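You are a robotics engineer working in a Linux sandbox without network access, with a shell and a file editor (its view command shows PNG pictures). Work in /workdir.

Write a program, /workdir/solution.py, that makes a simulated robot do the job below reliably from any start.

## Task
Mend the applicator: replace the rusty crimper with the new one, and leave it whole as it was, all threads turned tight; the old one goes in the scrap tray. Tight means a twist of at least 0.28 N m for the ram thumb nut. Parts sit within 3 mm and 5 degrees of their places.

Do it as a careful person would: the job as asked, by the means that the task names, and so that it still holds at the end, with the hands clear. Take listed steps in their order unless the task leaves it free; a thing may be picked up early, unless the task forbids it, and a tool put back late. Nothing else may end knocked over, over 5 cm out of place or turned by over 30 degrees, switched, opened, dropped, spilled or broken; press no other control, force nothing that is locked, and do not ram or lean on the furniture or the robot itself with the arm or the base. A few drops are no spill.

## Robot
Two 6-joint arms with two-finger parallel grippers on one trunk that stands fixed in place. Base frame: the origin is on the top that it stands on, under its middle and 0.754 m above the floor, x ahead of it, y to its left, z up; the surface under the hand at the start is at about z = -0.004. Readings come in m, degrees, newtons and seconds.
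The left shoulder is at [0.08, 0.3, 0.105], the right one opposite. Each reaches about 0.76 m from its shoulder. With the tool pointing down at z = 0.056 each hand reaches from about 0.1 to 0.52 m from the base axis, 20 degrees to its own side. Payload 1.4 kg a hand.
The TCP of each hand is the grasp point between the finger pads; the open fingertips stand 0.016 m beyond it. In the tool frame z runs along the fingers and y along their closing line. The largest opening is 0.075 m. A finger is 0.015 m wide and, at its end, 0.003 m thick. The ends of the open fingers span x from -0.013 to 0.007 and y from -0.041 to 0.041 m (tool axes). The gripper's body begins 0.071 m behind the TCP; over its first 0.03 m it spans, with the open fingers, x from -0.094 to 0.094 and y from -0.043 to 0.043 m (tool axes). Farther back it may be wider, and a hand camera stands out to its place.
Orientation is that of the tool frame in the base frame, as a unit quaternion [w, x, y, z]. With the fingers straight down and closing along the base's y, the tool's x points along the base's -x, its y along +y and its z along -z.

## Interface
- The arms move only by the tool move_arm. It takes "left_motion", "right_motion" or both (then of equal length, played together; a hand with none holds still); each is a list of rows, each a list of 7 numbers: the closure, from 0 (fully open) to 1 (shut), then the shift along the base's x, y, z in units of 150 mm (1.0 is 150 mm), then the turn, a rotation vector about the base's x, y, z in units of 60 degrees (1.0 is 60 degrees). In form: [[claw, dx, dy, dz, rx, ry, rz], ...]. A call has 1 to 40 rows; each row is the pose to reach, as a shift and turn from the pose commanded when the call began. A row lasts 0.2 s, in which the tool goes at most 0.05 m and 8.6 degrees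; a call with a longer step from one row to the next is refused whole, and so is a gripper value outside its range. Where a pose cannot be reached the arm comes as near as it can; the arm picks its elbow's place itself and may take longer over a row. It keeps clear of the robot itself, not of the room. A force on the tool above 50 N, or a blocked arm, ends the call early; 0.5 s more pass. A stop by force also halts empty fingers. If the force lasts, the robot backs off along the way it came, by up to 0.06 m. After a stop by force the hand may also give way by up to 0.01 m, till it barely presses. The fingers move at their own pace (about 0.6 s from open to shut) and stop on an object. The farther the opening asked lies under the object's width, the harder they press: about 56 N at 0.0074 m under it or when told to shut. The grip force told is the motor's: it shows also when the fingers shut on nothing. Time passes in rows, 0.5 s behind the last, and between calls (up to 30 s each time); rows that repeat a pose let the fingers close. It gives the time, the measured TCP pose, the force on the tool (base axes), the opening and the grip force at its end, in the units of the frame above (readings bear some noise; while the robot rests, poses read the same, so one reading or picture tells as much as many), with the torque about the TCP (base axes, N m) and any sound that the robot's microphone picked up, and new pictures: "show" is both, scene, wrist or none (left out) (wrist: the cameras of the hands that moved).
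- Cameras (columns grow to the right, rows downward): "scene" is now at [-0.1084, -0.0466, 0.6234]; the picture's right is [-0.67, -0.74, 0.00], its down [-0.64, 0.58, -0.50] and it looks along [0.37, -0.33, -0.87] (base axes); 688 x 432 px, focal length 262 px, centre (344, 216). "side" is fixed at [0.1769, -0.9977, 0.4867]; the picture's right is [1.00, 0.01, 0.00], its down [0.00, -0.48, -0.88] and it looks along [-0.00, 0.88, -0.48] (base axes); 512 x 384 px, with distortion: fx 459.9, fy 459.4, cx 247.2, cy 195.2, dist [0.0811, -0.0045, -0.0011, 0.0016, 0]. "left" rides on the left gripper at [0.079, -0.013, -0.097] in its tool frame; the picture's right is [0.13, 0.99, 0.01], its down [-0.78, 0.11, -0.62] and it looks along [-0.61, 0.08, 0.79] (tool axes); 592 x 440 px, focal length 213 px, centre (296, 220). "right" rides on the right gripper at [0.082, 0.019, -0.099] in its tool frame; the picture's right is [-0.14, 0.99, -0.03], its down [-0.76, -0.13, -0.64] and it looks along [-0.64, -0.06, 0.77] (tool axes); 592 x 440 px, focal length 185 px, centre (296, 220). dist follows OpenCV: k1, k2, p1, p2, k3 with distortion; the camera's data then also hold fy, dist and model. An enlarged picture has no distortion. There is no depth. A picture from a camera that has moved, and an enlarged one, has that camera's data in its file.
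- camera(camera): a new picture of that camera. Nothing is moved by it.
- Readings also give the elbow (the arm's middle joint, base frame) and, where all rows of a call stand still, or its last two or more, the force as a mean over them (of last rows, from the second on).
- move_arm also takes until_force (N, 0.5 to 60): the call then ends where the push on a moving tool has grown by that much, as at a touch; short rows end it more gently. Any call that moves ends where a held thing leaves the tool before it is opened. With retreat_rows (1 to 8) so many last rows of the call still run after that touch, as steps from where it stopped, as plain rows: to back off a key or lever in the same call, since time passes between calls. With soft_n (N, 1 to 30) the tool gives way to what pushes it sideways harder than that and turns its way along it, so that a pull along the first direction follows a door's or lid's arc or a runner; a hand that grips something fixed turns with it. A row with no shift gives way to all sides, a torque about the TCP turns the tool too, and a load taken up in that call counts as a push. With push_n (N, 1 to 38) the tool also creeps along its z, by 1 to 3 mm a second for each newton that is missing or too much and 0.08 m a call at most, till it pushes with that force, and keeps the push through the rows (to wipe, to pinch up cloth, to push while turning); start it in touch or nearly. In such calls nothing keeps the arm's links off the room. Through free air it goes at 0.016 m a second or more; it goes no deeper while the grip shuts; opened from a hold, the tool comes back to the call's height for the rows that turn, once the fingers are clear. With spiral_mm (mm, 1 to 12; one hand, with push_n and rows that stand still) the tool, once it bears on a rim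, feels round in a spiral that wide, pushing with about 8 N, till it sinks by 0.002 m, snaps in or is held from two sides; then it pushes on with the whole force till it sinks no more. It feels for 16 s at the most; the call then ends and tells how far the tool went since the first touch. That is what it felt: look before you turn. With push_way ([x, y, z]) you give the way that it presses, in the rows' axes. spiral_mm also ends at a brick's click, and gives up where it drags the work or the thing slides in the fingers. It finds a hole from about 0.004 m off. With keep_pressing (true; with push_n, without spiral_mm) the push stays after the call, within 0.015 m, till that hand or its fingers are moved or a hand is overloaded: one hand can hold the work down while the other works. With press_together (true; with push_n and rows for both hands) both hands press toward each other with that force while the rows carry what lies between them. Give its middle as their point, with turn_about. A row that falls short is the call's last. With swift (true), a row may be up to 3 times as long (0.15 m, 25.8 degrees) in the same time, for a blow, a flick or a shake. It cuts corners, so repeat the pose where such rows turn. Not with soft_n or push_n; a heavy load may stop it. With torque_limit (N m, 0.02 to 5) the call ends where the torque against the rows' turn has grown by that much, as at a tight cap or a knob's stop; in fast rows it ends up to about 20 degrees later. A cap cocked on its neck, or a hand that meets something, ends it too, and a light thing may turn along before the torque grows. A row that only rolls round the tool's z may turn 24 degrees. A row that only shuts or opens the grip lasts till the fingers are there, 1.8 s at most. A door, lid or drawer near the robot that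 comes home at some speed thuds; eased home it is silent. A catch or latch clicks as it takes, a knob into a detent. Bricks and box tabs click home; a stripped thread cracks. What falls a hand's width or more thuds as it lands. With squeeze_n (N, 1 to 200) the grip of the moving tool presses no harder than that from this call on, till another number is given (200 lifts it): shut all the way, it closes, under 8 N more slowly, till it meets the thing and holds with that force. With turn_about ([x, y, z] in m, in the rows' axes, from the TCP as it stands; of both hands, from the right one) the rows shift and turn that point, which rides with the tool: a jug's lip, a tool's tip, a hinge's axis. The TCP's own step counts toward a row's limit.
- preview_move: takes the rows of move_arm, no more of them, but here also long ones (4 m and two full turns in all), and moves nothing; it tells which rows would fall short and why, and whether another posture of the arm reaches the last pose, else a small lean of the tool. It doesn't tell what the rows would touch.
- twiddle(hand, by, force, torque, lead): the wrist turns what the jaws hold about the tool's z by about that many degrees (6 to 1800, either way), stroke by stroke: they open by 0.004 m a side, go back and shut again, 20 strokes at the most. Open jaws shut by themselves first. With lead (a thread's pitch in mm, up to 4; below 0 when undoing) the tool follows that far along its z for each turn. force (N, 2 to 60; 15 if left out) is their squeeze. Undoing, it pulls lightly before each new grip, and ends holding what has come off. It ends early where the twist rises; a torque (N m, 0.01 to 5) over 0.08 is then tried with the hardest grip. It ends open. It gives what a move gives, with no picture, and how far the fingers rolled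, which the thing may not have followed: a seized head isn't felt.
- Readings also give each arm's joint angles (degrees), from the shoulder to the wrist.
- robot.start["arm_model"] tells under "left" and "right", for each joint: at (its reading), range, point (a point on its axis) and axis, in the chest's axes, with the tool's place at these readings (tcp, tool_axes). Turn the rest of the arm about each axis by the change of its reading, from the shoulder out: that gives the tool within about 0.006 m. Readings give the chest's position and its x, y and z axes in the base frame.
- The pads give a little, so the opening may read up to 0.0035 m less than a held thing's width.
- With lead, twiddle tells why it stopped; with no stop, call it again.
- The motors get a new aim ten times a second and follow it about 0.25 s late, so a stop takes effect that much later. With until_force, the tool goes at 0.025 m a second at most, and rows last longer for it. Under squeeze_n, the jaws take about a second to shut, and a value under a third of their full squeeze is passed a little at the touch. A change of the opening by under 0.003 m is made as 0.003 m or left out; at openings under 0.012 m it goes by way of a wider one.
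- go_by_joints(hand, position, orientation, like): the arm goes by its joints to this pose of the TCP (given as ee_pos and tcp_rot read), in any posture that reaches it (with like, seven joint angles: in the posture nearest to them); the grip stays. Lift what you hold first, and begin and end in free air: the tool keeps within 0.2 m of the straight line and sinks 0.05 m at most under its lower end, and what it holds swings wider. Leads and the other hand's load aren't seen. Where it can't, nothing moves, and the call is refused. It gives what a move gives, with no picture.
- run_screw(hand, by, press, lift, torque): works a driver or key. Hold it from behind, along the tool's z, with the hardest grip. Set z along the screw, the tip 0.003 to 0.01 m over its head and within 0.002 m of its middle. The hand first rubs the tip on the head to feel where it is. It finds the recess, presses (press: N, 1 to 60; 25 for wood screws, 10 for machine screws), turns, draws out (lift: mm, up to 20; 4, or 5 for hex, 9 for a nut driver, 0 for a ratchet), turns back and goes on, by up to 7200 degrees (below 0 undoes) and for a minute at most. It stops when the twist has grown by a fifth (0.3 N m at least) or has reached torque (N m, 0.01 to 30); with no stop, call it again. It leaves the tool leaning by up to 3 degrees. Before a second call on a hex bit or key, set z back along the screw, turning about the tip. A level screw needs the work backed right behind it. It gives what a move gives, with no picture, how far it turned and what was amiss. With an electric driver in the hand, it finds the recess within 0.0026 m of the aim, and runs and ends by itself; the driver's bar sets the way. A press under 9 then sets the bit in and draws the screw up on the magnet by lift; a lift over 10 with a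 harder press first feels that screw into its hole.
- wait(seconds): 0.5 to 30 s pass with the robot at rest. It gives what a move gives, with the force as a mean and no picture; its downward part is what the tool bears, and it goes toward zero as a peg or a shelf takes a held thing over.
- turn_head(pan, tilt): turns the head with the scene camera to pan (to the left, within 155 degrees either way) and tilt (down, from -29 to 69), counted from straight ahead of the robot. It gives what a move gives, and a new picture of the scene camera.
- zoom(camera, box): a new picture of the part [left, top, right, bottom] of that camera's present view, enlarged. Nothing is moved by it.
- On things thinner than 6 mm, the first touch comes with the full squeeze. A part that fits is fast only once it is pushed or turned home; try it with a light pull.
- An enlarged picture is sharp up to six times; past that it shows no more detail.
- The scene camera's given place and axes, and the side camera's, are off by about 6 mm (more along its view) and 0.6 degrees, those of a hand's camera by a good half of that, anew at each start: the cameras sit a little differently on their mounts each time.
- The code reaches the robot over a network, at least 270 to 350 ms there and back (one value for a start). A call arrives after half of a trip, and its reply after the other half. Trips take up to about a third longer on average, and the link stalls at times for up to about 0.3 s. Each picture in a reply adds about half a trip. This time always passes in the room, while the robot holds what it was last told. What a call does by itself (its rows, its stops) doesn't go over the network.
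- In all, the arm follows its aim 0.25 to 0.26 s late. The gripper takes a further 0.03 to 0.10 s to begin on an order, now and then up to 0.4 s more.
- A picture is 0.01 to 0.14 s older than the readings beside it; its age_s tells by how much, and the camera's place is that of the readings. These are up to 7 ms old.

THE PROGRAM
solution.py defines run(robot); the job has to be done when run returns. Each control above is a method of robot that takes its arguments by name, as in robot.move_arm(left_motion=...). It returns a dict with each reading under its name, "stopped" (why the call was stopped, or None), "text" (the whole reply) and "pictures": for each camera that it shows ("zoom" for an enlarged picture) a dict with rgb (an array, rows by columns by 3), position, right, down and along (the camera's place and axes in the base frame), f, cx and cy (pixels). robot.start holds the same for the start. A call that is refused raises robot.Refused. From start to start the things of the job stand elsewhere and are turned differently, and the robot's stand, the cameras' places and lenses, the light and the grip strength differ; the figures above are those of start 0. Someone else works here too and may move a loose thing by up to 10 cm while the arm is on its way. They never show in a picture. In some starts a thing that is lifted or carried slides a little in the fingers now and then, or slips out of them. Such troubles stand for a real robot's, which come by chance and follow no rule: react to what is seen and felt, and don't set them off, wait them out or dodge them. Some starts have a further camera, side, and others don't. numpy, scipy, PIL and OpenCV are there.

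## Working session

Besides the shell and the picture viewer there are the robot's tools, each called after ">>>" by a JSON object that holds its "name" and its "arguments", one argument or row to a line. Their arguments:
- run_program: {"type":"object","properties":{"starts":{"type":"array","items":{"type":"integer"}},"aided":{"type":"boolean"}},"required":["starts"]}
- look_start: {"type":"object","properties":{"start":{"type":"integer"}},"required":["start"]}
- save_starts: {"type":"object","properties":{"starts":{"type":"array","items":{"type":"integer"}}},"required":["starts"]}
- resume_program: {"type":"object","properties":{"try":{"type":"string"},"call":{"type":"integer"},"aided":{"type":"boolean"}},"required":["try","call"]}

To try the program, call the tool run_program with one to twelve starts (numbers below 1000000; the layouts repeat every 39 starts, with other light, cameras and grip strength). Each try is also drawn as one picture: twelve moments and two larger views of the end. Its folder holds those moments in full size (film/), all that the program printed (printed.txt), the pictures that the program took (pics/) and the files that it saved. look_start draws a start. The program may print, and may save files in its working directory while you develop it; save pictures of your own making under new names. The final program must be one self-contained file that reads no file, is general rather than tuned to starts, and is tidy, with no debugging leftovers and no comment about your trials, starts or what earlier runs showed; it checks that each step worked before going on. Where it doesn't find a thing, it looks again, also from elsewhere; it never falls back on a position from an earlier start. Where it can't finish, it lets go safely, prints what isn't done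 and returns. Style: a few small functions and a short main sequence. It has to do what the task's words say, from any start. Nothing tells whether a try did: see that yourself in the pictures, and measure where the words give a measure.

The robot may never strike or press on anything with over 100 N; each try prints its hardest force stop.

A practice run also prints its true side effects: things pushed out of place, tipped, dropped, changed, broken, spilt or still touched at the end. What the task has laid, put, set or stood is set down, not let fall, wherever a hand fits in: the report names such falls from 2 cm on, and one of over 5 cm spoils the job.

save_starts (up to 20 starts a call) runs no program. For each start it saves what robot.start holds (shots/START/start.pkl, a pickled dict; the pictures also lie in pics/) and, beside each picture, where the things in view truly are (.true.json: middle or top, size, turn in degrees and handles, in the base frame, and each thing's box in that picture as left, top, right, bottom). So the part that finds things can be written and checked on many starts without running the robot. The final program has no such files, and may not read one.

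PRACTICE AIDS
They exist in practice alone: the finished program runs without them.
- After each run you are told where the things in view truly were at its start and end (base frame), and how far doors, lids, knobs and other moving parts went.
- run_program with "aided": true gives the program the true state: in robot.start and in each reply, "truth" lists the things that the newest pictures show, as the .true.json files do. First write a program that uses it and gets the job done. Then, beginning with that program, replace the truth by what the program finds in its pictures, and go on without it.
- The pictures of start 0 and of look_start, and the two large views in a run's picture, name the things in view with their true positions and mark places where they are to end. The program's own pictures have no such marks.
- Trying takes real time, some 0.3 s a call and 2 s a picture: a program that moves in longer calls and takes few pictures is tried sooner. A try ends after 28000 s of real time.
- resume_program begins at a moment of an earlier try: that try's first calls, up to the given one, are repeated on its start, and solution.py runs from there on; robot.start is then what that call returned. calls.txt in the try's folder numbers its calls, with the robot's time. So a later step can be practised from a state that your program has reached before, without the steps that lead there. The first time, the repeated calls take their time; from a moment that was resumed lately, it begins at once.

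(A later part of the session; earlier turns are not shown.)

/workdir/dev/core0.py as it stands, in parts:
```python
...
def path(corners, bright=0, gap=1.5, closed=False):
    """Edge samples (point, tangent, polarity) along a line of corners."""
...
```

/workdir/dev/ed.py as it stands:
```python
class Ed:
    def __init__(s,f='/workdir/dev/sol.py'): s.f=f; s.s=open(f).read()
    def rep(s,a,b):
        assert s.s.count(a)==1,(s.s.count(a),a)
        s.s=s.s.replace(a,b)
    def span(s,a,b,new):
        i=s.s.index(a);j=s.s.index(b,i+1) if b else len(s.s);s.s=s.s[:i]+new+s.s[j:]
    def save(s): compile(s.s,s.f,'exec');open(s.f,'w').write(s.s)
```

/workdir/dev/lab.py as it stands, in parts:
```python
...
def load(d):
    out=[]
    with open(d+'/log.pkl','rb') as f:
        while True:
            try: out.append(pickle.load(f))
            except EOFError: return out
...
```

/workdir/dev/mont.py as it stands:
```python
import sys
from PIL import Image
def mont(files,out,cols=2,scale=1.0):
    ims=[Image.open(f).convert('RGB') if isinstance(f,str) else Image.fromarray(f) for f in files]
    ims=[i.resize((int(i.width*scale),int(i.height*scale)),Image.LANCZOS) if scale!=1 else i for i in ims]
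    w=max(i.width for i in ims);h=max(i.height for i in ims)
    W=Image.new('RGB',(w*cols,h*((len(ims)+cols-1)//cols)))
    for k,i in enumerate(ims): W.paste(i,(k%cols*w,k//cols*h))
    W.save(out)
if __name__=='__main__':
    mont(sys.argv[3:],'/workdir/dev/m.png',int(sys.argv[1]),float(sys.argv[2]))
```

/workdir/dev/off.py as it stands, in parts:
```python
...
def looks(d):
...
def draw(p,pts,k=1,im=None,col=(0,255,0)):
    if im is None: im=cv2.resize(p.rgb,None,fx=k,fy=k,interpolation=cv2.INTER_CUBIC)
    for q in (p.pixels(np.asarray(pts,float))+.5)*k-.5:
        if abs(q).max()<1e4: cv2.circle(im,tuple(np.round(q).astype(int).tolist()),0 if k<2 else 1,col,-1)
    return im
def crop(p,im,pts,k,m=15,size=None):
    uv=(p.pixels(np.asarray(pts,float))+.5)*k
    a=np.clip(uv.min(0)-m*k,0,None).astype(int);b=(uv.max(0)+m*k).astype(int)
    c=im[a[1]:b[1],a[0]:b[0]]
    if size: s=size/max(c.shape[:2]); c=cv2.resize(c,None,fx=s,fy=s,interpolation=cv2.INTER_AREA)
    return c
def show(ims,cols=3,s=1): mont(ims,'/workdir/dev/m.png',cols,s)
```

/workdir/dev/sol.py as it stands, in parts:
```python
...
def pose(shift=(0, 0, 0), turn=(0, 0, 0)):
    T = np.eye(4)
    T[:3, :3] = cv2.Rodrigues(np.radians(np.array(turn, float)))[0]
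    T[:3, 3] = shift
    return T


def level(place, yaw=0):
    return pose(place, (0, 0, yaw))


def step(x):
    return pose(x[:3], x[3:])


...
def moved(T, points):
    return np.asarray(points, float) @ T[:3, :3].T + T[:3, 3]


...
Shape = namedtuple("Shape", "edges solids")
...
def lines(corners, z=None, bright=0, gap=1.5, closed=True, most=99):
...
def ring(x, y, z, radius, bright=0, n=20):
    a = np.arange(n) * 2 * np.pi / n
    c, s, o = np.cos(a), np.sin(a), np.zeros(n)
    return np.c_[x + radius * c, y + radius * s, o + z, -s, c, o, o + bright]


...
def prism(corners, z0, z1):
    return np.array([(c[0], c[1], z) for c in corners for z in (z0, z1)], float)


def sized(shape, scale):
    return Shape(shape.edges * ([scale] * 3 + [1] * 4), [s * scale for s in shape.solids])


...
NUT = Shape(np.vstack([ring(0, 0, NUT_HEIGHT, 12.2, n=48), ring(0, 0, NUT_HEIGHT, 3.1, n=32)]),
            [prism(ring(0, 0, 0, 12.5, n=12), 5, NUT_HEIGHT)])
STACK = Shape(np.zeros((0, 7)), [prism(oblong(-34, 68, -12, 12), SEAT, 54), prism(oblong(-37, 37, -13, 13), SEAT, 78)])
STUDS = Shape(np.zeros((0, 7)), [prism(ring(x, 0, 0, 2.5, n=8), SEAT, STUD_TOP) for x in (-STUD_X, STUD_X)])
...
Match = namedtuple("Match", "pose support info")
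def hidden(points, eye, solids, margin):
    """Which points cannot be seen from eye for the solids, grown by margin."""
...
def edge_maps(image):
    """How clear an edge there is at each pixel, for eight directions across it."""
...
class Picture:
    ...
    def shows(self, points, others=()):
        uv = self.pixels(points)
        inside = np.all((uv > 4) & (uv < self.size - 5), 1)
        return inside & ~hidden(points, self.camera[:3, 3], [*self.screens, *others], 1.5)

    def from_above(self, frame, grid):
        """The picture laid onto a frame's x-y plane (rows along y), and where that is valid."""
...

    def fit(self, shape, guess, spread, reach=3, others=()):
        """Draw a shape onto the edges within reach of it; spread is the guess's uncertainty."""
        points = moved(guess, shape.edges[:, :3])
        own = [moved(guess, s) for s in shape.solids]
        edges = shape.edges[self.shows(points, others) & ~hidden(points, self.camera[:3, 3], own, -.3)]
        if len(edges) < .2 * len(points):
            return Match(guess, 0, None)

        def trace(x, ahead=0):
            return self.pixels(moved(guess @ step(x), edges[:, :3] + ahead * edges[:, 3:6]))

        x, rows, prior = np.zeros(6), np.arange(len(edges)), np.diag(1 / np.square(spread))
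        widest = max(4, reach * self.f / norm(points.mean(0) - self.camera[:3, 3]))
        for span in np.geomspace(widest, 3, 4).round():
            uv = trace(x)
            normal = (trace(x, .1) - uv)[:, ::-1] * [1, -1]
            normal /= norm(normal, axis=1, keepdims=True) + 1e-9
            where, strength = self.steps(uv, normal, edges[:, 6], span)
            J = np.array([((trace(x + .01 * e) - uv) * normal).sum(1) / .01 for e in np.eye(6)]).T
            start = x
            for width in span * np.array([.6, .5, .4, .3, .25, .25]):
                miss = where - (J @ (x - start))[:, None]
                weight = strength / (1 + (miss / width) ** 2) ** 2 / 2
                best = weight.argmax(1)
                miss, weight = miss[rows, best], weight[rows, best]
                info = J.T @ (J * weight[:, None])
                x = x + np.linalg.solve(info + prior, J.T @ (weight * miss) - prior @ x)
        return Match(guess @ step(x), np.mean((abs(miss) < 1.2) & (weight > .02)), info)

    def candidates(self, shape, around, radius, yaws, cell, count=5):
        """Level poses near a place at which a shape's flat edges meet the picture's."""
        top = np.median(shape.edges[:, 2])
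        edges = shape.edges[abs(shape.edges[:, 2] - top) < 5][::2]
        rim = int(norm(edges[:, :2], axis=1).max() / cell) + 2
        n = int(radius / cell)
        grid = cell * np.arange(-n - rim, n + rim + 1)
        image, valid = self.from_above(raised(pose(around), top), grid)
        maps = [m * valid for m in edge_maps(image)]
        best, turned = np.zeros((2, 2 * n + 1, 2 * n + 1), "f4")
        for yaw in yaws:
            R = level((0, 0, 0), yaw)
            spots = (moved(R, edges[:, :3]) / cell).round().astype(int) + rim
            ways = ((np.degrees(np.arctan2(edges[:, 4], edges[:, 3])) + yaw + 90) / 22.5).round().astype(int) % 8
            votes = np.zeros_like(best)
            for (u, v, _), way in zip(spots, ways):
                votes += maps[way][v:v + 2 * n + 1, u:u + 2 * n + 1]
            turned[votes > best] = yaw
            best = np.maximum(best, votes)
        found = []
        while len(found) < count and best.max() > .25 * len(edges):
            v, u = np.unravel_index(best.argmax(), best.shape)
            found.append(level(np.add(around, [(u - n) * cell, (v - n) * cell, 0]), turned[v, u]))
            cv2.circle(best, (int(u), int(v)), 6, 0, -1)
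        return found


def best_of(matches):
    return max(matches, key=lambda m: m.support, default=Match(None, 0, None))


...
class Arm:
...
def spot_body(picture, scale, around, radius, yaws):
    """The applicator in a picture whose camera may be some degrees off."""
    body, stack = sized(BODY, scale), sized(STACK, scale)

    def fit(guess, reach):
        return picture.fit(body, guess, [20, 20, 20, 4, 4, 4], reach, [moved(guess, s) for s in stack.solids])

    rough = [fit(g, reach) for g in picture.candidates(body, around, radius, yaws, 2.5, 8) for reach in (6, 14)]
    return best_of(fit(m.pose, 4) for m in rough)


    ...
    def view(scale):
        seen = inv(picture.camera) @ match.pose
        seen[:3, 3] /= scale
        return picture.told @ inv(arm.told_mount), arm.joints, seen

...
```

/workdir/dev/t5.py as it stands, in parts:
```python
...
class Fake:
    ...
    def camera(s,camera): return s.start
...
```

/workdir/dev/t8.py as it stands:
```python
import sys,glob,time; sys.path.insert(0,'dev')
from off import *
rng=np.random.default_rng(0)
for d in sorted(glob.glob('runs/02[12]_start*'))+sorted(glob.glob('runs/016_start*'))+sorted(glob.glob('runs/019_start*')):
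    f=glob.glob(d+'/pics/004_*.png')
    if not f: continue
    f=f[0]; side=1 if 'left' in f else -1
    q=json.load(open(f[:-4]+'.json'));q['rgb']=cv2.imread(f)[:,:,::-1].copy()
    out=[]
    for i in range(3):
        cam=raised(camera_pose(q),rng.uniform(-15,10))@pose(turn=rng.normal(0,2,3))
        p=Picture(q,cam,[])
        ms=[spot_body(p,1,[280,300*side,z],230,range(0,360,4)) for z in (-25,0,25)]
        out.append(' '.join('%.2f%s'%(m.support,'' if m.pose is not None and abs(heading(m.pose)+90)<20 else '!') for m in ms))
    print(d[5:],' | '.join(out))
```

>>> {"name": "run_program", "arguments": {
  "starts": [106,107,108,109,110,111],
  "aided": true
}}

```text
start 106: the program ran to its end; ended at 638 s after 242 calls; force stops 0; side effects: none; picture: runs/024_start106/film.png
truly, at the start (base frame, m): crimper middle [0.255, -0.052, 0.01], turned -65.0 degrees; blue spacer middle [0.294, 0.175, 0.035], turned -95.0 degrees; outer punch middle [0.292, 0.161, 0.043], turned -95.0 degrees; clamp plate middle [0.294, 0.175, 0.051], turned -95.0 degrees; ram thumb nut middle [0.296, 0.199, 0.062], turned -95.0 degrees; ram thumb nut middle [0.291, 0.15, 0.062], turned -95.0 degrees; rusty crimper middle [0.292, 0.158, 0.027], turned -95.0 degrees; scrap tray top [0.37, 0.39, -0.002], turned -95.0 degrees; scrap tray middle [0.37, 0.39, 0.008], turned -95.0 degrees; leaflet middle [0.561, 0.15, 0.137], turned -95.0 degrees; dowels bin middle [0.635, -0.326, 0.055], turned -95.0 degrees; spacers bin middle [0.65, -0.165, 0.055], turned -96.0 degrees; crimper rest middle [0.253, -0.049, 0.0], turned -65.0 degrees; anvils bin middle [0.62, -0.488, 0.055], turned -94.0 degrees; guides bin middle [0.705, 0.444, 0.055], turned -96.0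 degrees
truly, at the end (base frame, m): crimper middle [0.255, -0.052, 0.01], turned -65.0 degrees; blue spacer middle [0.358, 0.188, 0.002], turned -104.0 degrees; outer punch middle [0.369, 0.153, -0.003], turned -117.0 degrees; clamp plate middle [0.258, 0.183, 0.007], turned -96.0 degrees; ram thumb nut middle [0.287, 0.223, 0.028], turned -123.0 degrees; ram thumb nut middle [0.406, 0.092, 0.006], turned 108.0 degrees; rusty crimper middle [0.342, 0.178, 0.009], turned -122.0 degrees; scrap tray top [0.37, 0.39, -0.002], turned -95.0 degrees; scrap tray middle [0.37, 0.39, 0.008], turned -95.0 degrees; leaflet middle [0.561, 0.15, 0.137], turned -95.0 degrees; dowels bin middle [0.635, -0.326, 0.055], turned -95.0 degrees; spacers bin middle [0.65, -0.165, 0.055], turned -96.0 degrees; crimper rest middle [0.253, -0.049, 0.0], turned -65.0 degrees; anvils bin middle [0.62, -0.488, 0.055], turned -94.0 degrees

start 107: the program ran to its end; ended at 534 s after 205 calls; force stops 0; side effects: ar worn was dropped, not set down; picture: runs/024_start107/film.png
truly, at the start (base frame, m): crimper middle [0.05, 0.136, 0.009], turned -71.0 degrees; blue spacer middle [0.216, 0.221, 0.037], turned -89.0 degrees; outer punch middle [0.216, 0.206, 0.045], turned -89.0 degrees; clamp plate middle [0.216, 0.221, 0.054], turned -89.0 degrees; ram thumb nut middle [0.215, 0.248, 0.069], turned 0.0 degrees; ram thumb nut middle [0.216, 0.194, 0.068], turned 165.0 degrees; rusty crimper middle [0.216, 0.203, 0.028], turned -89.0 degrees; scrap tray top [0.11, 0.484, -0.004], turned -141.0 degrees; leaflet middle [0.488, 0.233, 0.122], turned -86.0 degrees; dowels bin middle [0.612, -0.236, 0.051], turned -88.0 degrees; anvils bin middle [0.616, -0.398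, 0.051], turned -88.0 degrees; scrap tray middle [0.11, 0.484, 0.006], turned -141.0 degrees; spacers bin middle [0.608, -0.075, 0.051], turned -89.0 degrees; crimper rest middle [0.049, 0.14, -0.002], turned -71.0 degrees; guides bin middle [0.593, 0.537, 0.051], turned -89.0 degrees
truly, at the end (base frame, m):

start 108: the program ran to its end; ended at 628 s after 230 calls; force stops 0; side effects: the hand isn't clear of ar spacer; picture: runs/024_start108/film.png
truly, at the start (base frame, m): crimper middle [0.332, 0.124, 0.013], turned -84.0 degrees; blue spacer middle [0.229, 0.348, 0.039], turned -86.0 degrees; outer punch middle [0.23, 0.333, 0.047], turned -86.0 degrees; clamp plate middle [0.229, 0.348, 0.055], turned -86.0 degrees; ram thumb nut middle [0.227, 0.373, 0.067], turned -86.0 degrees; ram thumb nut middle [0.23, 0.322, 0.068], turned 86.0 degrees; rusty crimper middle [0.23, 0.33, 0.031], turned -86.0 degrees; scrap tray top [0.158, 0.648, -0.001], turned -70.0 degrees; leaflet middle [0.483, 0.37, 0.124], turned -86.0 degrees; crimper rest middle [0.332, 0.128, 0.002], turned -84.0 degrees; anvils bin middle [0.654, -0.255, 0.06], turned -85.0 degrees; dowels bin middle [0.643, -0.094, 0.06], turned -86.0 degrees; spacers bin middle [0.633, 0.068, 0.06], turned -87.0 degrees; scrap tray middle [0.158, 0.648, 0.009], turned -70.0 degrees; guides bin middle [0.593, 0.679, 0.06], turned -87.0 degrees
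truly, at the end (base frame, m): crimper middle [0.332, 0.124, 0.013], turned -84.0 degrees; blue spacer middle [0.229, 0.348, 0.039], turned -86.0 degrees; outer punch middle [0.229, 0.333, 0.047], turned -86.0 degrees; clamp plate middle [0.228, 0.348, 0.055], turned -86.0 degrees; ram thumb nut middle [0.142, 0.457, 0.003], turned 140.0 degrees; ram thumb nut middle [0.23, 0.322, 0.074], turned 28.0 degrees; rusty crimper middle [0.23, 0.33, 0.031], turned -86.0 degrees; scrap tray top [0.158, 0.648, -0.001], turned -70.0 degrees; crimper rest middle [0.332, 0.128, 0.002], turned -84.0 degrees; leaflet middle [0.483, 0.37, 0.124], turned -86.0 degrees; anvils bin middle [0.654, -0.255, 0.06], turned -85.0 degrees; scrap tray middle [0.158, 0.648, 0.009], turned -70.0 degrees; dowels bin middle [0.643, -0.094, 0.06], turned -86.0 degrees; spacers bin middle [0.633, 0.068, 0.06], turned -87.0 degrees
the blue spacer is not between the fingers

start 109: the program ran to its end; ended at 547 s after 203 calls; force stops 0; side effects: none; picture: runs/024_start109/film.png
truly, at the start (base frame, m): crimper middle [0.306, -0.021, 0.014], turned -130.0 degrees; blue spacer middle [0.267, 0.172, 0.043], turned -94.0 degrees; outer punch middle [0.266, 0.157, 0.052], turned -94.0 degrees; clamp plate middle [0.267, 0.172, 0.061], turned -94.0 degrees; ram thumb nut middle [0.269, 0.199, 0.074], turned -75.0 degrees; ram thumb nut middle [0.265, 0.145, 0.073], turned 49.0 degrees; rusty crimper middle [0.266, 0.154, 0.035], turned -94.0 degrees; scrap tray top [0.326, 0.417, 0.002], turned -128.0 degrees; scrap tray middle [0.326, 0.417, 0.011], turned -128.0 degrees; leaflet middle [0.565, 0.151, 0.128], turned -95.0 degrees; dowels bin middle [0.616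, -0.323, 0.055], turned -94.0 degrees; spacers bin middle [0.628, -0.161, 0.055], turned -95.0 degrees; anvils bin middle [0.603, -0.484, 0.055], turned -94.0 degrees; crimper rest middle [0.308, -0.018, 0.004], turned -130.0 degrees; guides bin middle [0.675, 0.449, 0.055], turned -95.0 degrees; pawls bin middle [0.687, 0.611, 0.055], turned -95.0 degrees
truly, at the end (base frame, m):

start 110: the program ran to its end; ended at 543 s after 199 calls; force stops 0; side effects: none; picture: runs/024_start110/film.png
truly, at the start (base frame, m): crimper middle [0.295, 0.148, 0.011], turned 65.0 degrees; blue spacer middle [0.233, 0.315, 0.037], turned -95.0 degrees; outer punch middle [0.231, 0.301, 0.045], turned -95.0 degrees; clamp plate middle [0.233, 0.315, 0.053], turned -95.0 degrees; ram thumb nut middle [0.235, 0.341, 0.065], turned -95.0 degrees; ram thumb nut middle [0.23, 0.29, 0.066], turned -136.0 degrees; rusty crimper middle [0.231, 0.298, 0.029], turned -95.0 degrees; scrap tray top [0.146, 0.466, -0.002], turned -127.0 degrees; leaflet middle [0.5, 0.293, 0.133], turned -95.0 degrees; anvils bin middle [0.563, -0.345, 0.054], turned -94.0 degrees; crimper rest middle [0.295, 0.165, 0.0], turned -116.0 degrees; dowels bin middle [0.576, -0.183, 0.054], turned -94.0 degrees; scrap tray middle [0.146, 0.466, 0.009], turned -127.0 degrees; spacers bin middle [0.59, -0.022, 0.054], turned -95.0 degrees; guides bin middle [0.642, 0.588, 0.054], turned -95.0 degrees
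truly, at the end (base frame, m): crimper middle [0.296, 0.146, 0.011], turned 59.0 degrees; blue spacer middle [0.307, 0.307, -0.002], turned -101.0 degrees; outer punch middle [0.131, 0.224, -0.002], turned -59.0 degrees; clamp plate middle [0.185, 0.327, 0.008], turned -127.0 degrees; ram thumb nut middle [0.22, 0.175, 0.001], turned -126.0 degrees; ram thumb nut middle [0.313, 0.217, 0.004], turned 92.0 degrees; rusty crimper middle [0.232, 0.298, 0.029], turned -95.0 degrees; scrap tray top [0.146, 0.466, -0.002], turned -127.0 degrees; anvils bin middle [0.563, -0.345, 0.054], turned -94.0 degrees; scrap tray middle [0.146, 0.466, 0.009], turned -127.0 degrees; leaflet middle [0.5, 0.293, 0.133], turned -95.0 degrees; crimper rest middle [0.295, 0.165, 0.0], turned -116.0 degrees; dowels bin middle [0.576, -0.183, 0.054], turned -94.0 degrees; spacers bin middle [0.59, -0.022, 0.054], turned -95.0 degrees; guides bin middle [0.642, 0.588, 0.054], turned -95.0 degrees

start 111: the program ran to its end; ended at 667 s after 245 calls; force stops 0; side effects: ar worn was dropped, not set down; picture: runs/024_start111/film.png
truly, at the start (base frame, m): crimper middle [0.126, 0.058, 0.012], turned -100.0 degrees; blue spacer middle [0.288, 0.153, 0.036], turned -96.0 degrees; outer punch middle [0.287, 0.14, 0.044], turned -96.0 degrees; clamp plate middle [0.288, 0.153, 0.051], turned -96.0 degrees; ram thumb nut middle [0.291, 0.178, 0.063], turned -96.0 degrees; ram thumb nut middle [0.286, 0.129, 0.063], turned -96.0 degrees; rusty crimper middle [0.287, 0.137, 0.028], turned -96.0 degrees; scrap tray top [0.335, 0.398, -0.001], turned -86.0 degrees; scrap tray middle [0.335, 0.398, 0.009], turned -86.0 degrees; leaflet middle [0.556, 0.127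, 0.132], turned -96.0 degrees; dowels bin middle [0.627, -0.35, 0.058], turned -95.0 degrees; spacers bin middle [0.642, -0.188, 0.058], turned -96.0 degrees; anvils bin middle [0.611, -0.511, 0.058], turned -95.0 degrees; guides bin middle [0.701, 0.421, 0.058], turned -96.0 degrees; crimper rest middle [0.135, 0.057, 0.001], turned -72.0 degrees; pawls bin middle [0.717, 0.582, 0.058], turned -96.0 degrees
truly, at the end (base frame, m): crimper middle [0.126, 0.058, 0.012], turned -100.0 degrees; blue spacer middle [0.356, 0.166, -0.002], turned 87.0 degrees; outer punch middle [0.399, 0.111, -0.002], turned -102.0 degrees; clamp plate middle [0.253, 0.165, 0.008], turned -96.0 degrees; ram thumb nut middle [0.18, 0.131, 0.002], turned 26.0 degrees; ram thumb nut middle [0.439, 0.081, 0.007], turned -175.0 degrees; rusty crimper middle [0.43, 0.135, -0.002], turned -102.0 degrees; scrap tray top [0.335, 0.398, -0.001], turned -86.0 degrees; scrap tray middle [0.335, 0.398, 0.009], turned -86.0 degrees; leaflet middle [0.556, 0.127, 0.132], turned -96.0 degrees; dowels bin middle [0.627, -0.35, 0.058], turned -95.0 degrees; spacers bin middle [0.642, -0.188, 0.058], turned -96.0 degrees; crimper rest middle [0.135, 0.057, 0.001], turned -72.0 degrees; anvils bin middle [0.611, -0.511, 0.058], turned -95.0 degrees; guides bin middle [0.701, 0.421, 0.058], turned -96.0 degrees
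```

```bash
cd /workdir && grep -h "dropped\|!!" runs/024_*/trace.txt | cut -c1-70; cat > dev/t9.py <<'E'
import sys; sys.path.insert(0,'dev')
from off import *
ims=[]
for s in sys.argv[1:]:
    P=[p for p in looks('024_start'+s) if p.tag.startswith('drop')]
    for p in P:
        im=cv2.resize(p.rgb,(296,220),interpolation=cv2.INTER_AREA).copy();cv2.putText(im,f'{s} {p.n} {p.tag[5:]}',(2,14),0,.5,(0,255,0),1);ims.append(im)
show(ims,6,1)
E
python dev/t9.py 106 107
```

```text
 104 dropped thumb nut 49 2 [31.6  8.4  0.  -0.2  0.   0.2]
 184 dropped thumb nut -121 2 [-30.6  -8.3   0.   -0.2  -0.1   0.2]
 198 dropped clamp plate -101 40 [ -8.8 -46.3   0.    0.1   0.1   0.1]
 213 dropped outer punch 85 8 [ 2.  15.9  0.  -0.3  0.1  0.4]
 228 dropped blue spacer 5 14 [22.1  1.2  0.  -0.   0.  -0.1]
 242 dropped rusty crimper 174 15 [-22.5   1.8   0.   -0.1   0.1  -0.1
  91 dropped thumb nut 60 8 [34.7 14.4  0.  -0.2  0.1 -0.1]
 148 dropped thumb nut -113 15 [-36.2 -21.5   0.   -0.3   0.1   0. ]
 163 dropped clamp plate -3 39 [46.9 -2.   0.  -0.1 -0.2  0.2]
 177 dropped outer punch -75 8 [  4.7 -15.1   0.   -0.    0.   -0.3]
 191 dropped blue spacer 80 8 [ 2.9 16.5  0.   0.2 -0.1  0.1]
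 205 dropped rusty crimper 162 25 [-32.4  10.3   0.   -0.2   0.    0.2
 106 dropped thumb nut 49 2 [32.4  7.3  0.  -0.2 -0.1  0.1]
 193 dropped thumb nut -128 8 [-34.9 -12.7   0.    0.    0.   -0. ]
 207 dropped clamp plate 77 2 [1.8 9.2 0.  0.1 0.1 0. ]
 221 dropped outer punch -78 8 [  3.5 -15.7   0.   -0.2   0.   -0. ]
 230   !! close_on blue spacer the blue spacer is not between the fing
 230   !! fetch blue spacer the blue spacer is not between the fingers
  90 dropped thumb nut 68 40 [45.2 44.5  0.  -0.3  0.2  0.1]
 146 dropped thumb nut -125 2 [-32.9  -8.5   0.   -0.2  -0.   -0.1]
 160 dropped clamp plate 1 21 [29.9  1.   0.   0.   0.  -0.3]
 174 dropped outer punch -90 15 [  0.8 -22.9   0.   -0.1   0.1  -0.2]
 189 dropped blue spacer 91 40 [-0.5 48.5  0.  -0.   0.  -0.2]
 203 dropped rusty crimper 185 46 [-53.5  -3.4   0.   -0.    0.    0. 
  75 dropped thumb nut 66 15 [35.  20.7  0.  -0.2 -0.1  0. ]
 140 dropped thumb nut -120 2 [-31.1  -9.1   0.   -0.1  -0.2   0.1]
 154 dropped clamp plate 181 15 [-22.5  -1.3   0.   -0.   -0.   -0.1]
 169 dropped outer punch -84 2 [  1.7 -10.2   0.    0.2  -0.1   0.1]
 183 dropped blue spacer -2 41 [50.  -2.1  0.  -0.   0.  -0.4]
 199 dropped rusty crimper 91 40 [-0.9 48.9  0.   0.3 -0.1  0.1]
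 106 dropped thumb nut 60 2 [29.3  8.7  0.  -0.2  0.1  0.3]
 183 dropped thumb nut -115 40 [-44.9 -42.2   0.   -0.1  -0.1  -0. ]
 199 dropped clamp plate -102 40 [ -8.9 -46.5   0.    0.1   0.1  -0.1]
 216 dropped outer punch 99 8 [-2.  16.7  0.  -0.3  0.1 -0. ]
 230 dropped blue spacer 2 24 [33.   1.3  0.  -0.2  0.   0.2]
 245 dropped rusty crimper 165 60 [-65.1  17.3   0.   -0.4   0.1  -0. 
```

View /workdir/dev/m.png

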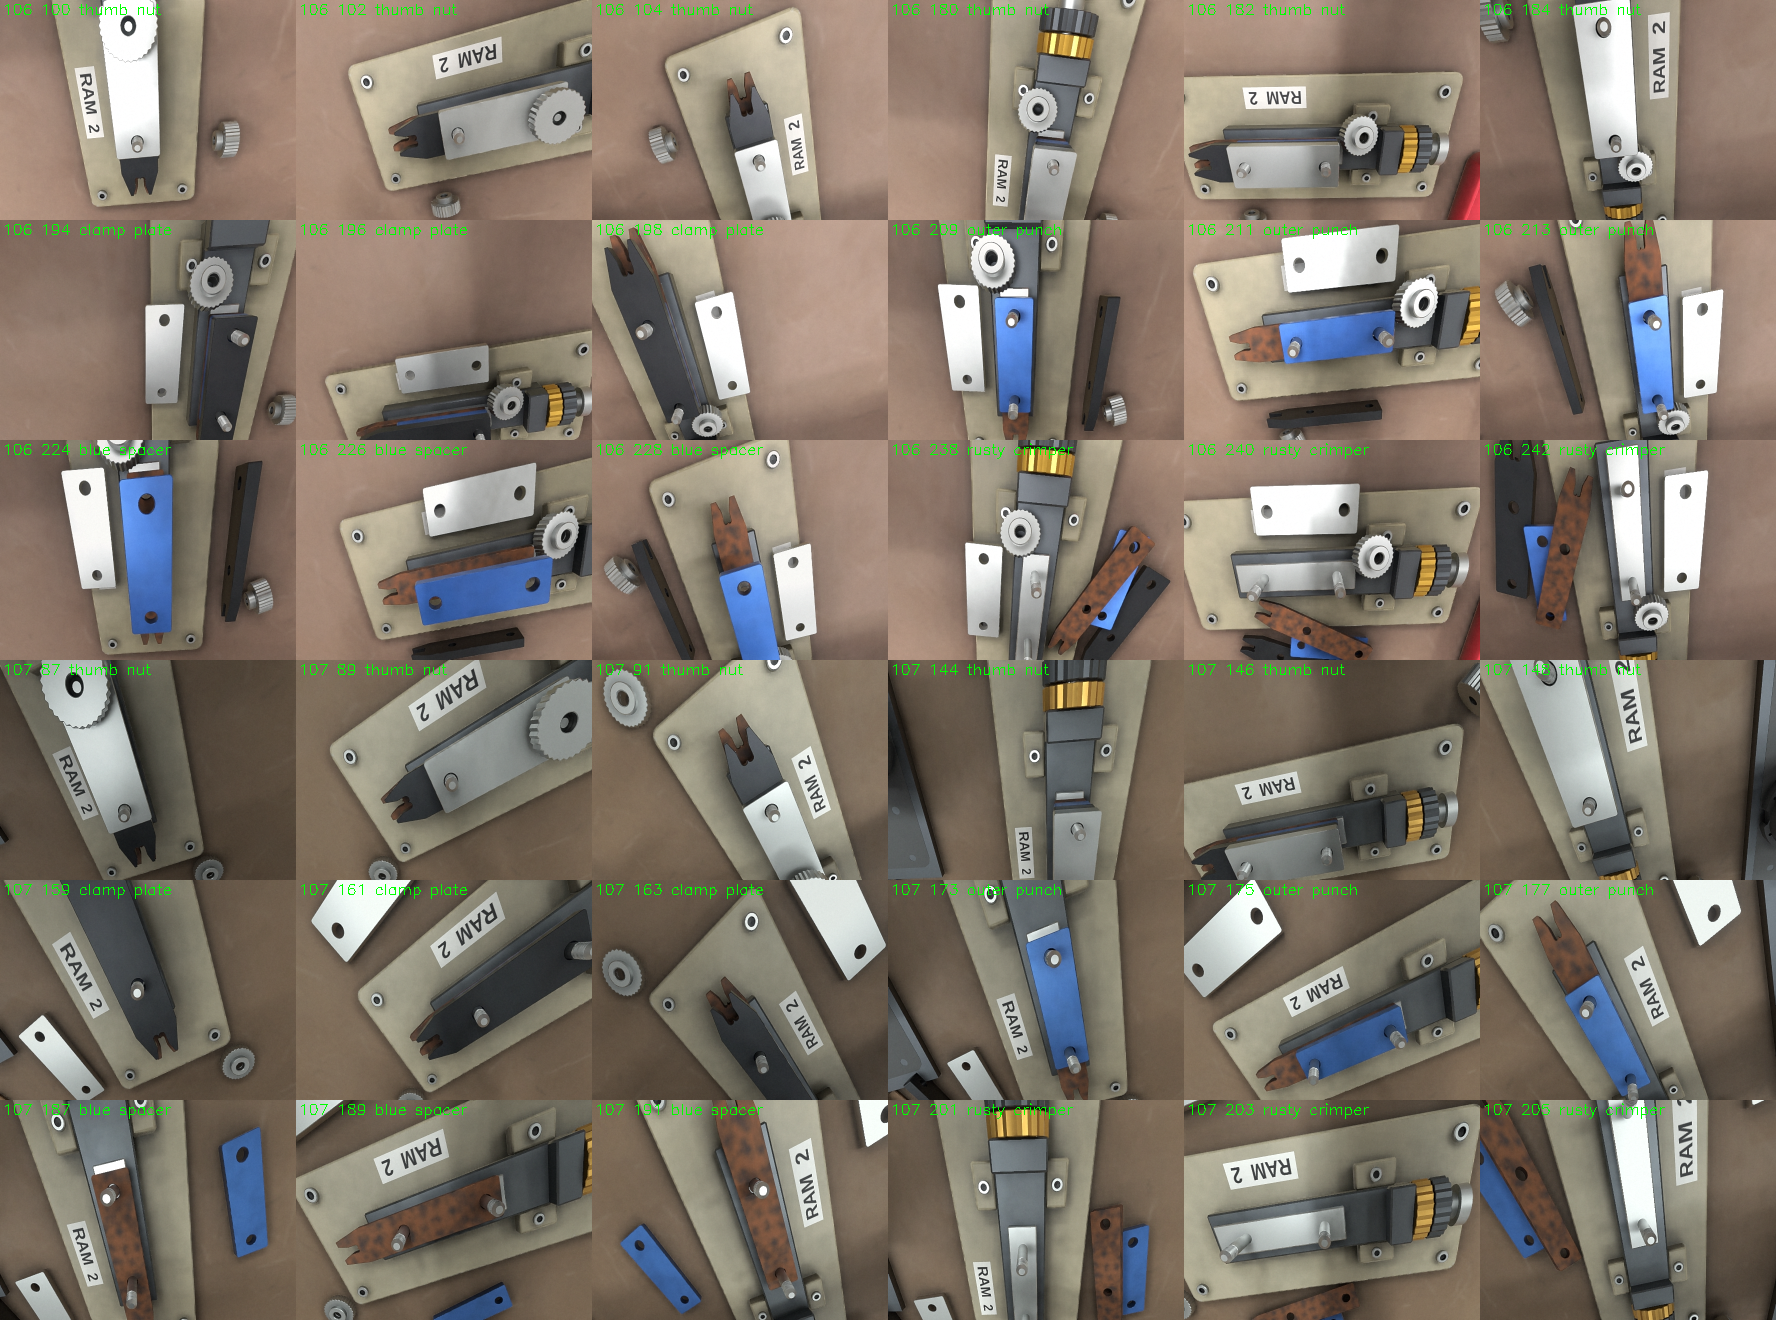

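```bash
cd /workdir && cat > dev/t9.py <<'E'
import sys; sys.path.insert(0,'dev')
from off import *
ims=[]
for s in sys.argv[1:]:
    P=[p for p in looks('024_start'+s) if p.tag.startswith('drop')]
    for i,p in enumerate(P):
        if i%3==1: continue
        im=cv2.resize(p.rgb,(222,165),interpolation=cv2.INTER_AREA).copy();cv2.putText(im,f'{s} {p.n} {p.tag[5:]}',(2,14),0,.45,(0,255,0),1);ims.append(im)
show(ims,8,1)
E
python dev/t9.py 108 109 110 111
```

```text
(no output)
```

View /workdir/dev/m.png

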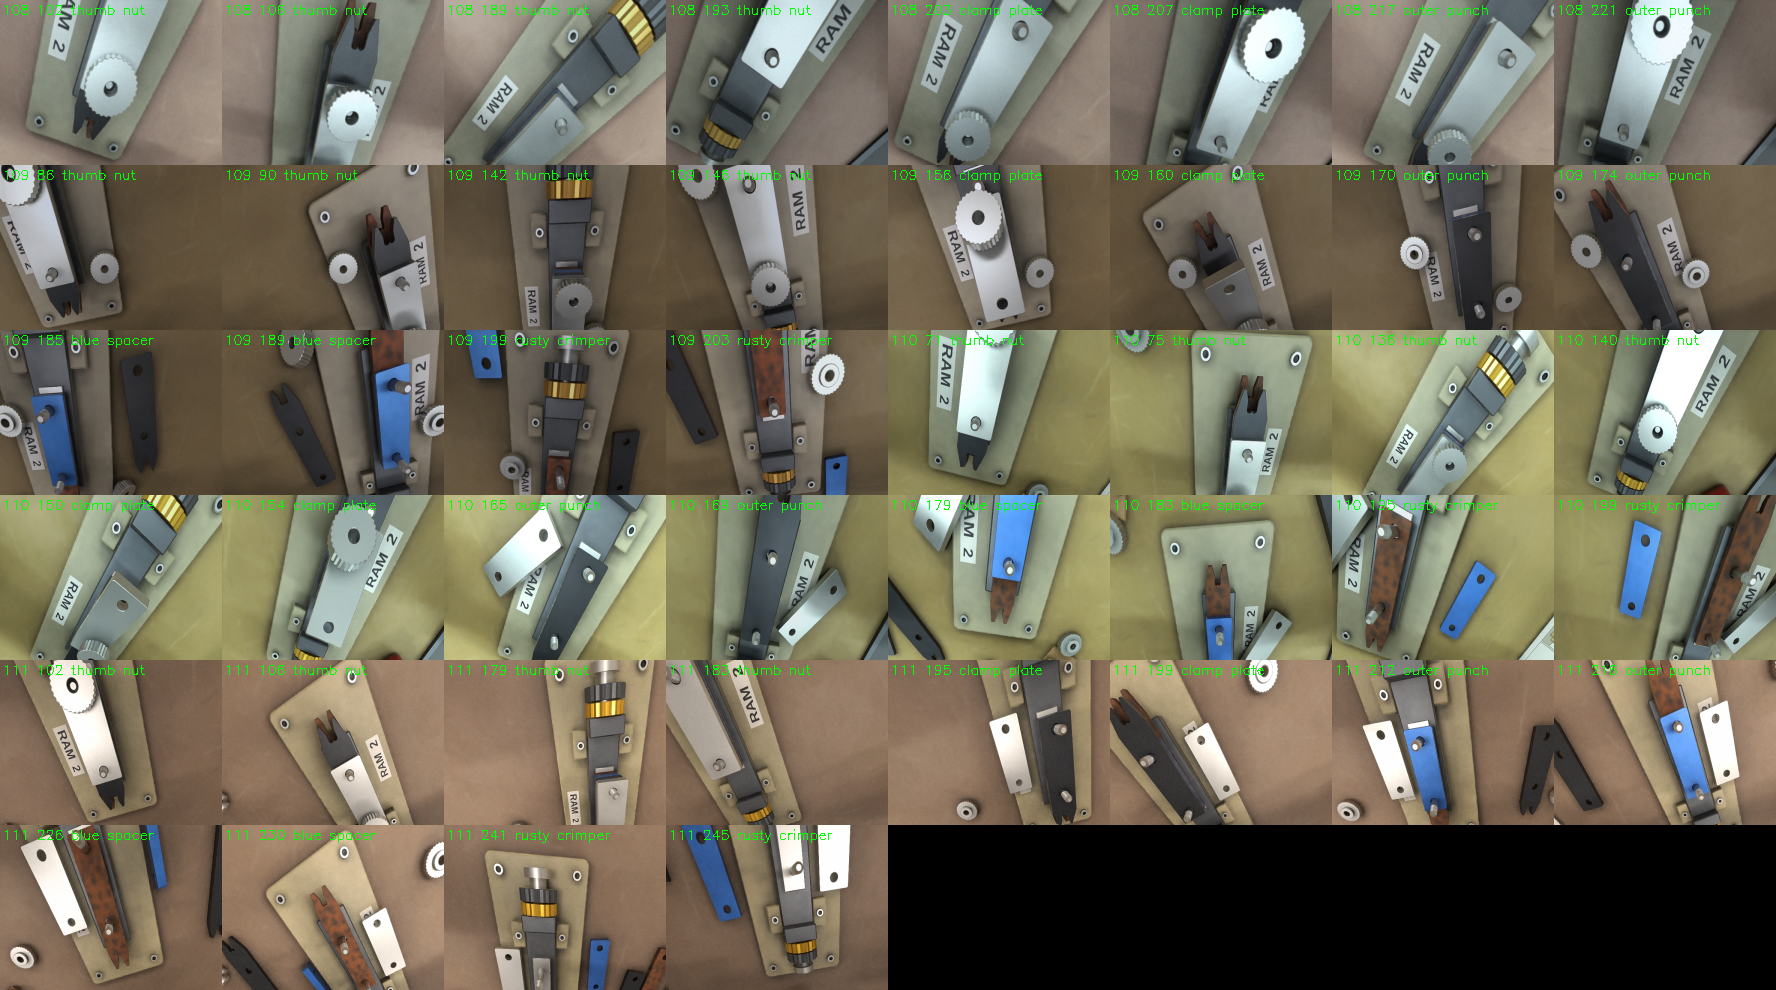

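```bash
cd /workdir
cat > dev/t10.py <<'E'
import sys; sys.path.insert(0,'dev')
from off import *
P={p.n:p for p in looks('024_start106')}
ims=[]
for n,c in ((209,(206,76)),(211,(462,166)),(180,(300,220)),(100,(452,280)),(213,(68,164)),(209,(454,384)),(228,(60,268)),(104,(142,290))):
    im=cv2.getRectSubPix(P[n].rgb,(130,130),c);ims.append(cv2.resize(im,None,fx=3,fy=3,interpolation=cv2.INTER_CUBIC))
show(ims,4,1)
E
python dev/t10.py; head -3 runs/024_start106/trace.txt; ls runs/024_start106
```

```text
  26 left body [292.8 175.1  -7.7] -95.1 k 0.991 off [ 0.   0.2  0.7 -1.1  0.1  1.7] stand [-0.4 -1. ] sag [1.5 2. ]
  26 > unscrew thumb nut t 45.9 real 40
  27   widest_stroke thumb nut -112..112 free 0.00
calls.txt
film
film.png
job104.pkl
job184.pkl
job190.pkl
job198.pkl
job205.pkl
job213.pkl
job220.pkl
job228.pkl
job234.pkl
job242.pkl
job26.pkl
log.pkl
looks.pkl
pics
printed.txt
solution.py
trace.txt
```

View /workdir/dev/m.png

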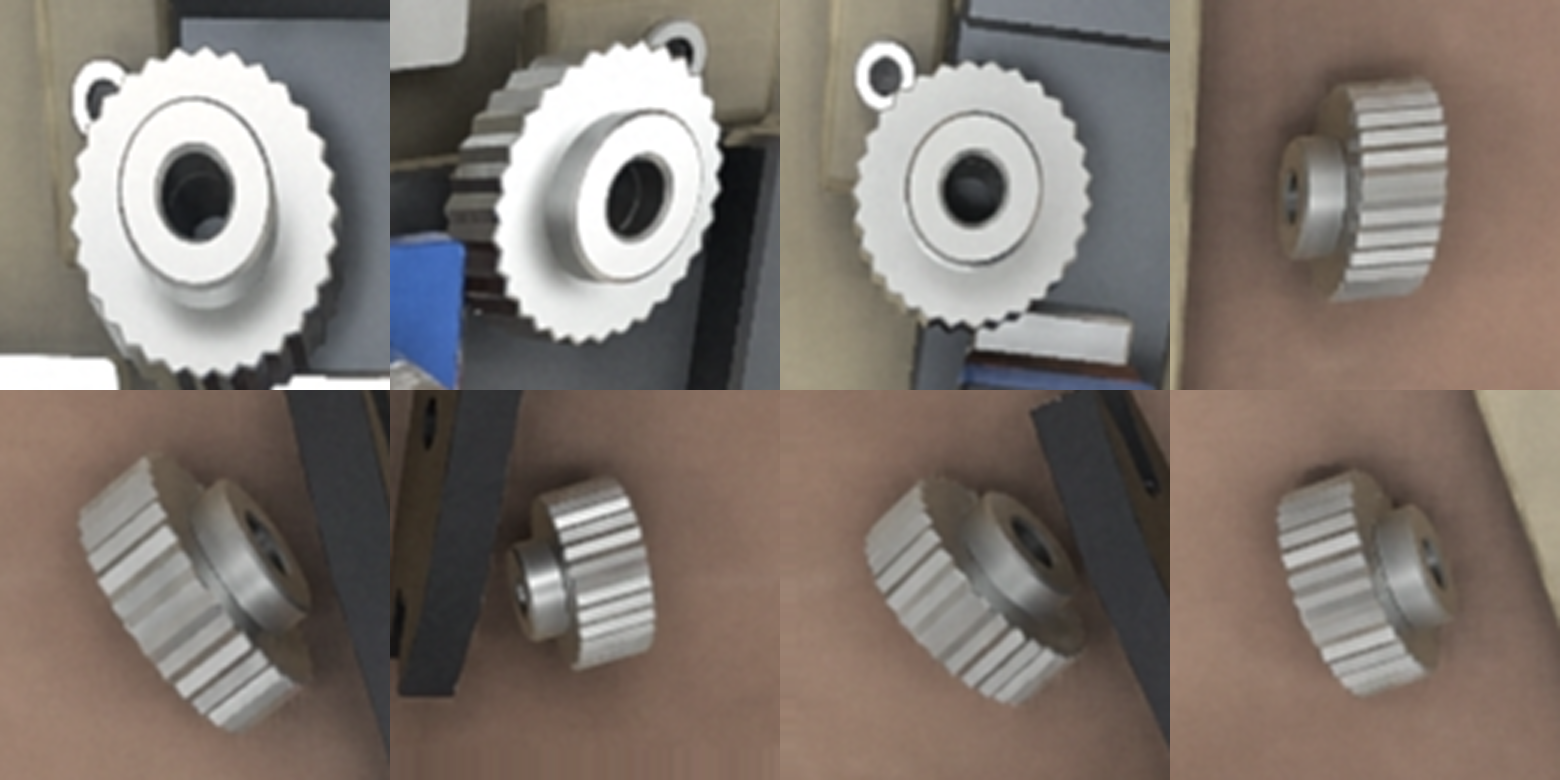

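```bash
cd /workdir/dev && cp sol.py sol_v4.py && python - <<'E'
from ed import Ed
e=Ed()
e.rep('''STACK = Shape(''','''NUT_UNDERSIDE = Shape(np.vstack([ring(0, 0, 5, 12.2, n=40), ring(0, 0, 0, 6.8, n=40), ring(0, 0, 0, 3.1)]),
                      NUT.solids + [prism(ring(0, 0, 0, 7, n=12), 0, 5)])
NUT_SIDE = Shape(np.vstack([NUT.edges, NUT_UNDERSIDE.edges]
                           + [lines(prism([c], 5, 15), gap=2, closed=False) for c in ring(0, 0, 0, 12.4, n=16)]),
                 NUT_UNDERSIDE.solids)
STACK = Shape(''')
e.rep('''    def fit(self, shape, guess, spread, reach=3, others=()):
        """Draw a shape onto the edges within reach of it; spread is the guess's uncertainty."""
        points = moved(guess, shape.edges[:, :3])
        own = [moved(guess, s) for s in shape.solids]
        edges = shape.edges[self.shows(points, others) & ~hidden(points, self.camera[:3, 3], own, -.3)]
        if len(edges) < .2 * len(points):
''','''    def facing(self, shape, at):
        """The edges that a shape does not hide itself."""
        return shape.edges[~hidden(shape.edges[:, :3], (inv(at) @ self.camera)[:3, 3], shape.solids, -.3)]

    def fit(self, shape, guess, spread, reach=3, others=(), share=0):
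        """Draw a shape onto the edges within reach of it; spread is the guess's uncertainty.

        The support is the part of its edges in view that were met; at least this share counts as in view.
        """
        edges = self.facing(shape, guess)
        points = moved(guess, edges[:, :3])
        edges = edges[self.shows(points, others)]
        if len(edges) < .2 * len(shape.edges):
''')
e.rep('''        return Match(guess @ step(x), np.mean((abs(miss) < 1.2) & (weight > .02)), info)
''','''        met = (abs(miss) < 1.2) & (weight > .02)
        return Match(guess @ step(x), met.sum() / max(len(met), share * len(shape.edges)), info)
''')
e.span('    def candidates(self','def best_of(','''    def candidates(self, shape, poses, radius, cell, count):
        """Of these poses, shifted sideways by up to radius, those at which a shape meets the most edges."""
        eye, top = self.camera[:3, 3], np.median(moved(poses[0], shape.edges[:, :3])[:, 2])
        frame = pose((*poses[0][:2, 3], top))
        n, rim = int(radius / cell), int((norm(shape.edges[:, :3], axis=1).max() + 10) / cell)
        image, valid = self.from_above(frame, cell * np.arange(-n - rim, n + rim + 1))
        if not valid[rim:-rim, rim:-rim].any():
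            return []
        maps = [m * valid for m in edge_maps(image)]
        votes = np.zeros((len(poses), 2 * n + 1, 2 * n + 1), "f4")
        for at, tally in zip(poses, votes):
            edges = self.facing(shape, at)[::2]
            rays = [moved(at, edges[:, :3] + ahead * edges[:, 3:6]) - eye for ahead in (0, .1)]
            a, b = [(eye + ray * (top - eye[2]) / ray[:, 2:] - frame[:3, 3])[:, :2] for ray in rays]
            ways = (np.arctan2(*(b - a).T[::-1]) * 8 / np.pi + 4).round().astype(int) % 8
            for (u, v), way in zip(np.clip((a / cell).round().astype(int) + rim, 0, 2 * rim), ways):
                tally += maps[way][v:v + 2 * n + 1, u:u + 2 * n + 1]
            tally /= max(len(edges), len(shape.edges) / 4)
        best, found = votes.max(0), []
        while len(found) < count and best.max() > .25:
            v, u = np.unravel_index(best.argmax(), best.shape)
            found.append(pose(((u - n) * cell, (v - n) * cell, 0)) @ poses[votes[:, v, u].argmax()])
            cv2.circle(best, (int(u), int(v)), 6, 0, -1)
        return found


''')
e.rep('''    rough = [fit(g, reach) for g in picture.candidates(body, around, radius, yaws, 2.5, 8) for reach in (6, 14)]
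''','''    guesses = picture.candidates(body, [level(around, yaw) for yaw in yaws], radius, 2.5, 8)
    rough = [fit(guess, reach) for guess in guesses for reach in (6, 14)]
''')
e.save()
E
cd ..; sed -i 's/for z in (-25,0,25)/for z in (-15,0,15)/; s/range(3):/range(1):/' dev/t8.py; time python dev/t8.py | awk '{printf "%s; ", $0}'
cat > dev/t11.py <<'E'
import sys,time; sys.path.insert(0,'dev')
from off import *
def job_of(d):
    f=sorted(glob.glob(f'/workdir/runs/{d}/job*.pkl'))[0]
    return pickle.load(open(f,'rb'))[1]
FACES=[(NUT,np.eye(4),[0]),(NUT_UNDERSIDE,pose((0,0,15),(0,180,0)),[0]),(NUT_SIDE,pose((-10,0,12.3),(0,90,0)),range(0,360,15))]
if __name__=='__main__':
  ims=[]
  for run,ns,at in (('106',(100,104,209,213),(50,68,0)),('106',(180,182,184),(-48,-9,26)),('107',(91,159,163),(100,45,0)),('109',(86,90),(45,35,9)),('109',(170,174,203),(0,-35,9)),('111',(195,212,226),(35,-105,0))):
    P={p.n:p for p in looks('024_start'+run)};J=job_of('024_start'+run);k=J['scale'];body=J['body']
    for n in ns:
        p=P[n];res=[];t=time.time()
        for shape,face,yaws in FACES:
            shape=sized(shape,k)
            G=[g for dz in (-2,8) for g in p.candidates(shape,[level(moved(body,at)+[0,0,dz],y)@face for y in yaws],40,1.2,4)]
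            res.append(best_of(p.fit(shape,g,[8,8,8,.3,.3,8] if len(yaws)==1 else [4,8,8,8,.3,.3],r,(),.45) for g in G for r in (2.4,4.8)))
        print(run,n,' | '.join('%.2f %s'%(m.support,m.pose is not None and (inv(body)@m.pose)[:3,3].round()) for m in res),'%.1f'%(time.time()-t))
        i=int(np.argmax([m.support for m in res]));m=res[i];sh=sized(FACES[i][0],k);pts=moved(m.pose,p.facing(sh,m.pose)[:,:3])
        ims.append(crop(p,draw(p,pts,3),pts,3,12,200))
  show(ims,9)
E
python dev/t11.py
```

```text
021_start17 0.56 0.71 0.95; 021_start23 0.48 0.46 0.47; 021_start27 0.92 0.70 0.60; 021_start29 0.43 0.98 0.98; 021_start34 0.90 0.90 0.59; 021_start37 0.95 0.95 0.67!; 021_start38 0.98 0.98 0.71; 021_start9 0.98 0.98 0.68; 022_start100 0.98 0.67! 0.62; 022_start101 0.49! 0.47! 0.57!; 022_start102 0.96 0.96 0.85!; 022_start103 0.62 0.71 0.85; 022_start104 0.95 0.95 0.52; 022_start105 0.92 0.92 0.60; 016_start0 0.93 0.93 0.75!; 016_start1 0.98 0.98 0.98; 016_start17 0.66 0.97 0.97; 016_start2 0.78 0.94 0.94; 019_start1 0.98 0.98 0.98; 019_start40 0.88 0.88 0.75!; 019_start42 0.93 0.93 0.69; 019_start47 0.94 0.94 0.69; 019_start79 0.98 0.97 0.79!; 019_start81 0.91 0.92 0.92; 019_start82 0.54 0.54 0.96; 019_start86 0.93 0.93 0.66; 106 100 0.45 [77. 34. -3.] | 0.50 [45. 70. 11.] | 0.75 [42. 58.  8.] 0.3
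106 104 0.45 [ 41.  71. -13.] | 0.51 [44. 67. 18.] | 0.75 [41. 56. 13.] 0.3
106 209 0.53 [43. 76.  9.] | 0.53 [52. 90.  8.] | 0.76 [49. 75. 13.] 0.3
106 213 0.47 [46. 86. -4.] | 0.50 [46. 91.  6.] | 0.74 [49. 77.  9.] 0.3
106 180 0.75 [-48. -11.  19.] | 0.70 [-50. -11.  43.] | 0.74 [ -8. -39.  52.] 0.3
106 182 0.71 [-49. -13.  34.] | 0.57 [-51. -12.  41.] | 0.46 [-91.  -2.  34.] 0.3
106 184 0.57 [-47. -11.  35.] | 0.57 [-49. -11.  43.] | 0.51 [-58. -12.  31.] 0.3
107 91 0.74 [117.  49.  -7.] | 0.87 [118.  50.  11.] | 0.34 [120.  57.  16.] 0.3
107 159 0.75 [116.  49.  -5.] | 1.00 [116.  49.  16.] | 0.42 [124.  58.   6.] 0.3
107 163 0.75 [116.  49.  -7.] | 0.96 [117.  50.  12.] | 0.41 [60. 15. 11.] 0.3
109 86 1.00 [44. 38.  9.] | 0.44 [44. 37. 30.] | 0.37 [72. 54. 19.] 0.3
109 90 1.00 [42. 38.  9.] | 0.44 [42. 38. 30.] | 0.40 [37. 16. 31.] 0.3
109 170 0.72 [-17. -48.   2.] | 0.80 [-16. -48.  22.] | 0.64 [  2. -43.  43.] 0.3
109 174 0.64 [-17. -48.   2.] | 0.85 [-18. -48.  23.] | 0.60 [ 18. -44.  48.] 0.3
109 203 0.68 [-16. -48.   2.] | 0.78 [-16. -48.  26.] | 0.35 [-25.  14.  32.] 0.3
111 195 0.74 [  32. -106.   -7.] | 0.98 [  33. -107.   12.] | 0.46 [  33. -108.   20.] 0.3
111 212 0.75 [  32. -108.   -7.] | 0.89 [  33. -108.   12.] | 0.47 [  31. -104.   22.] 0.3
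111 226 0.75 [  32. -107.   -7.] | 0.97 [  32. -108.   12.] | 0.44 [  31. -113.   11.] 0.3
real	0m34.587s
user	0m34.031s
sys	0m0.213s
```

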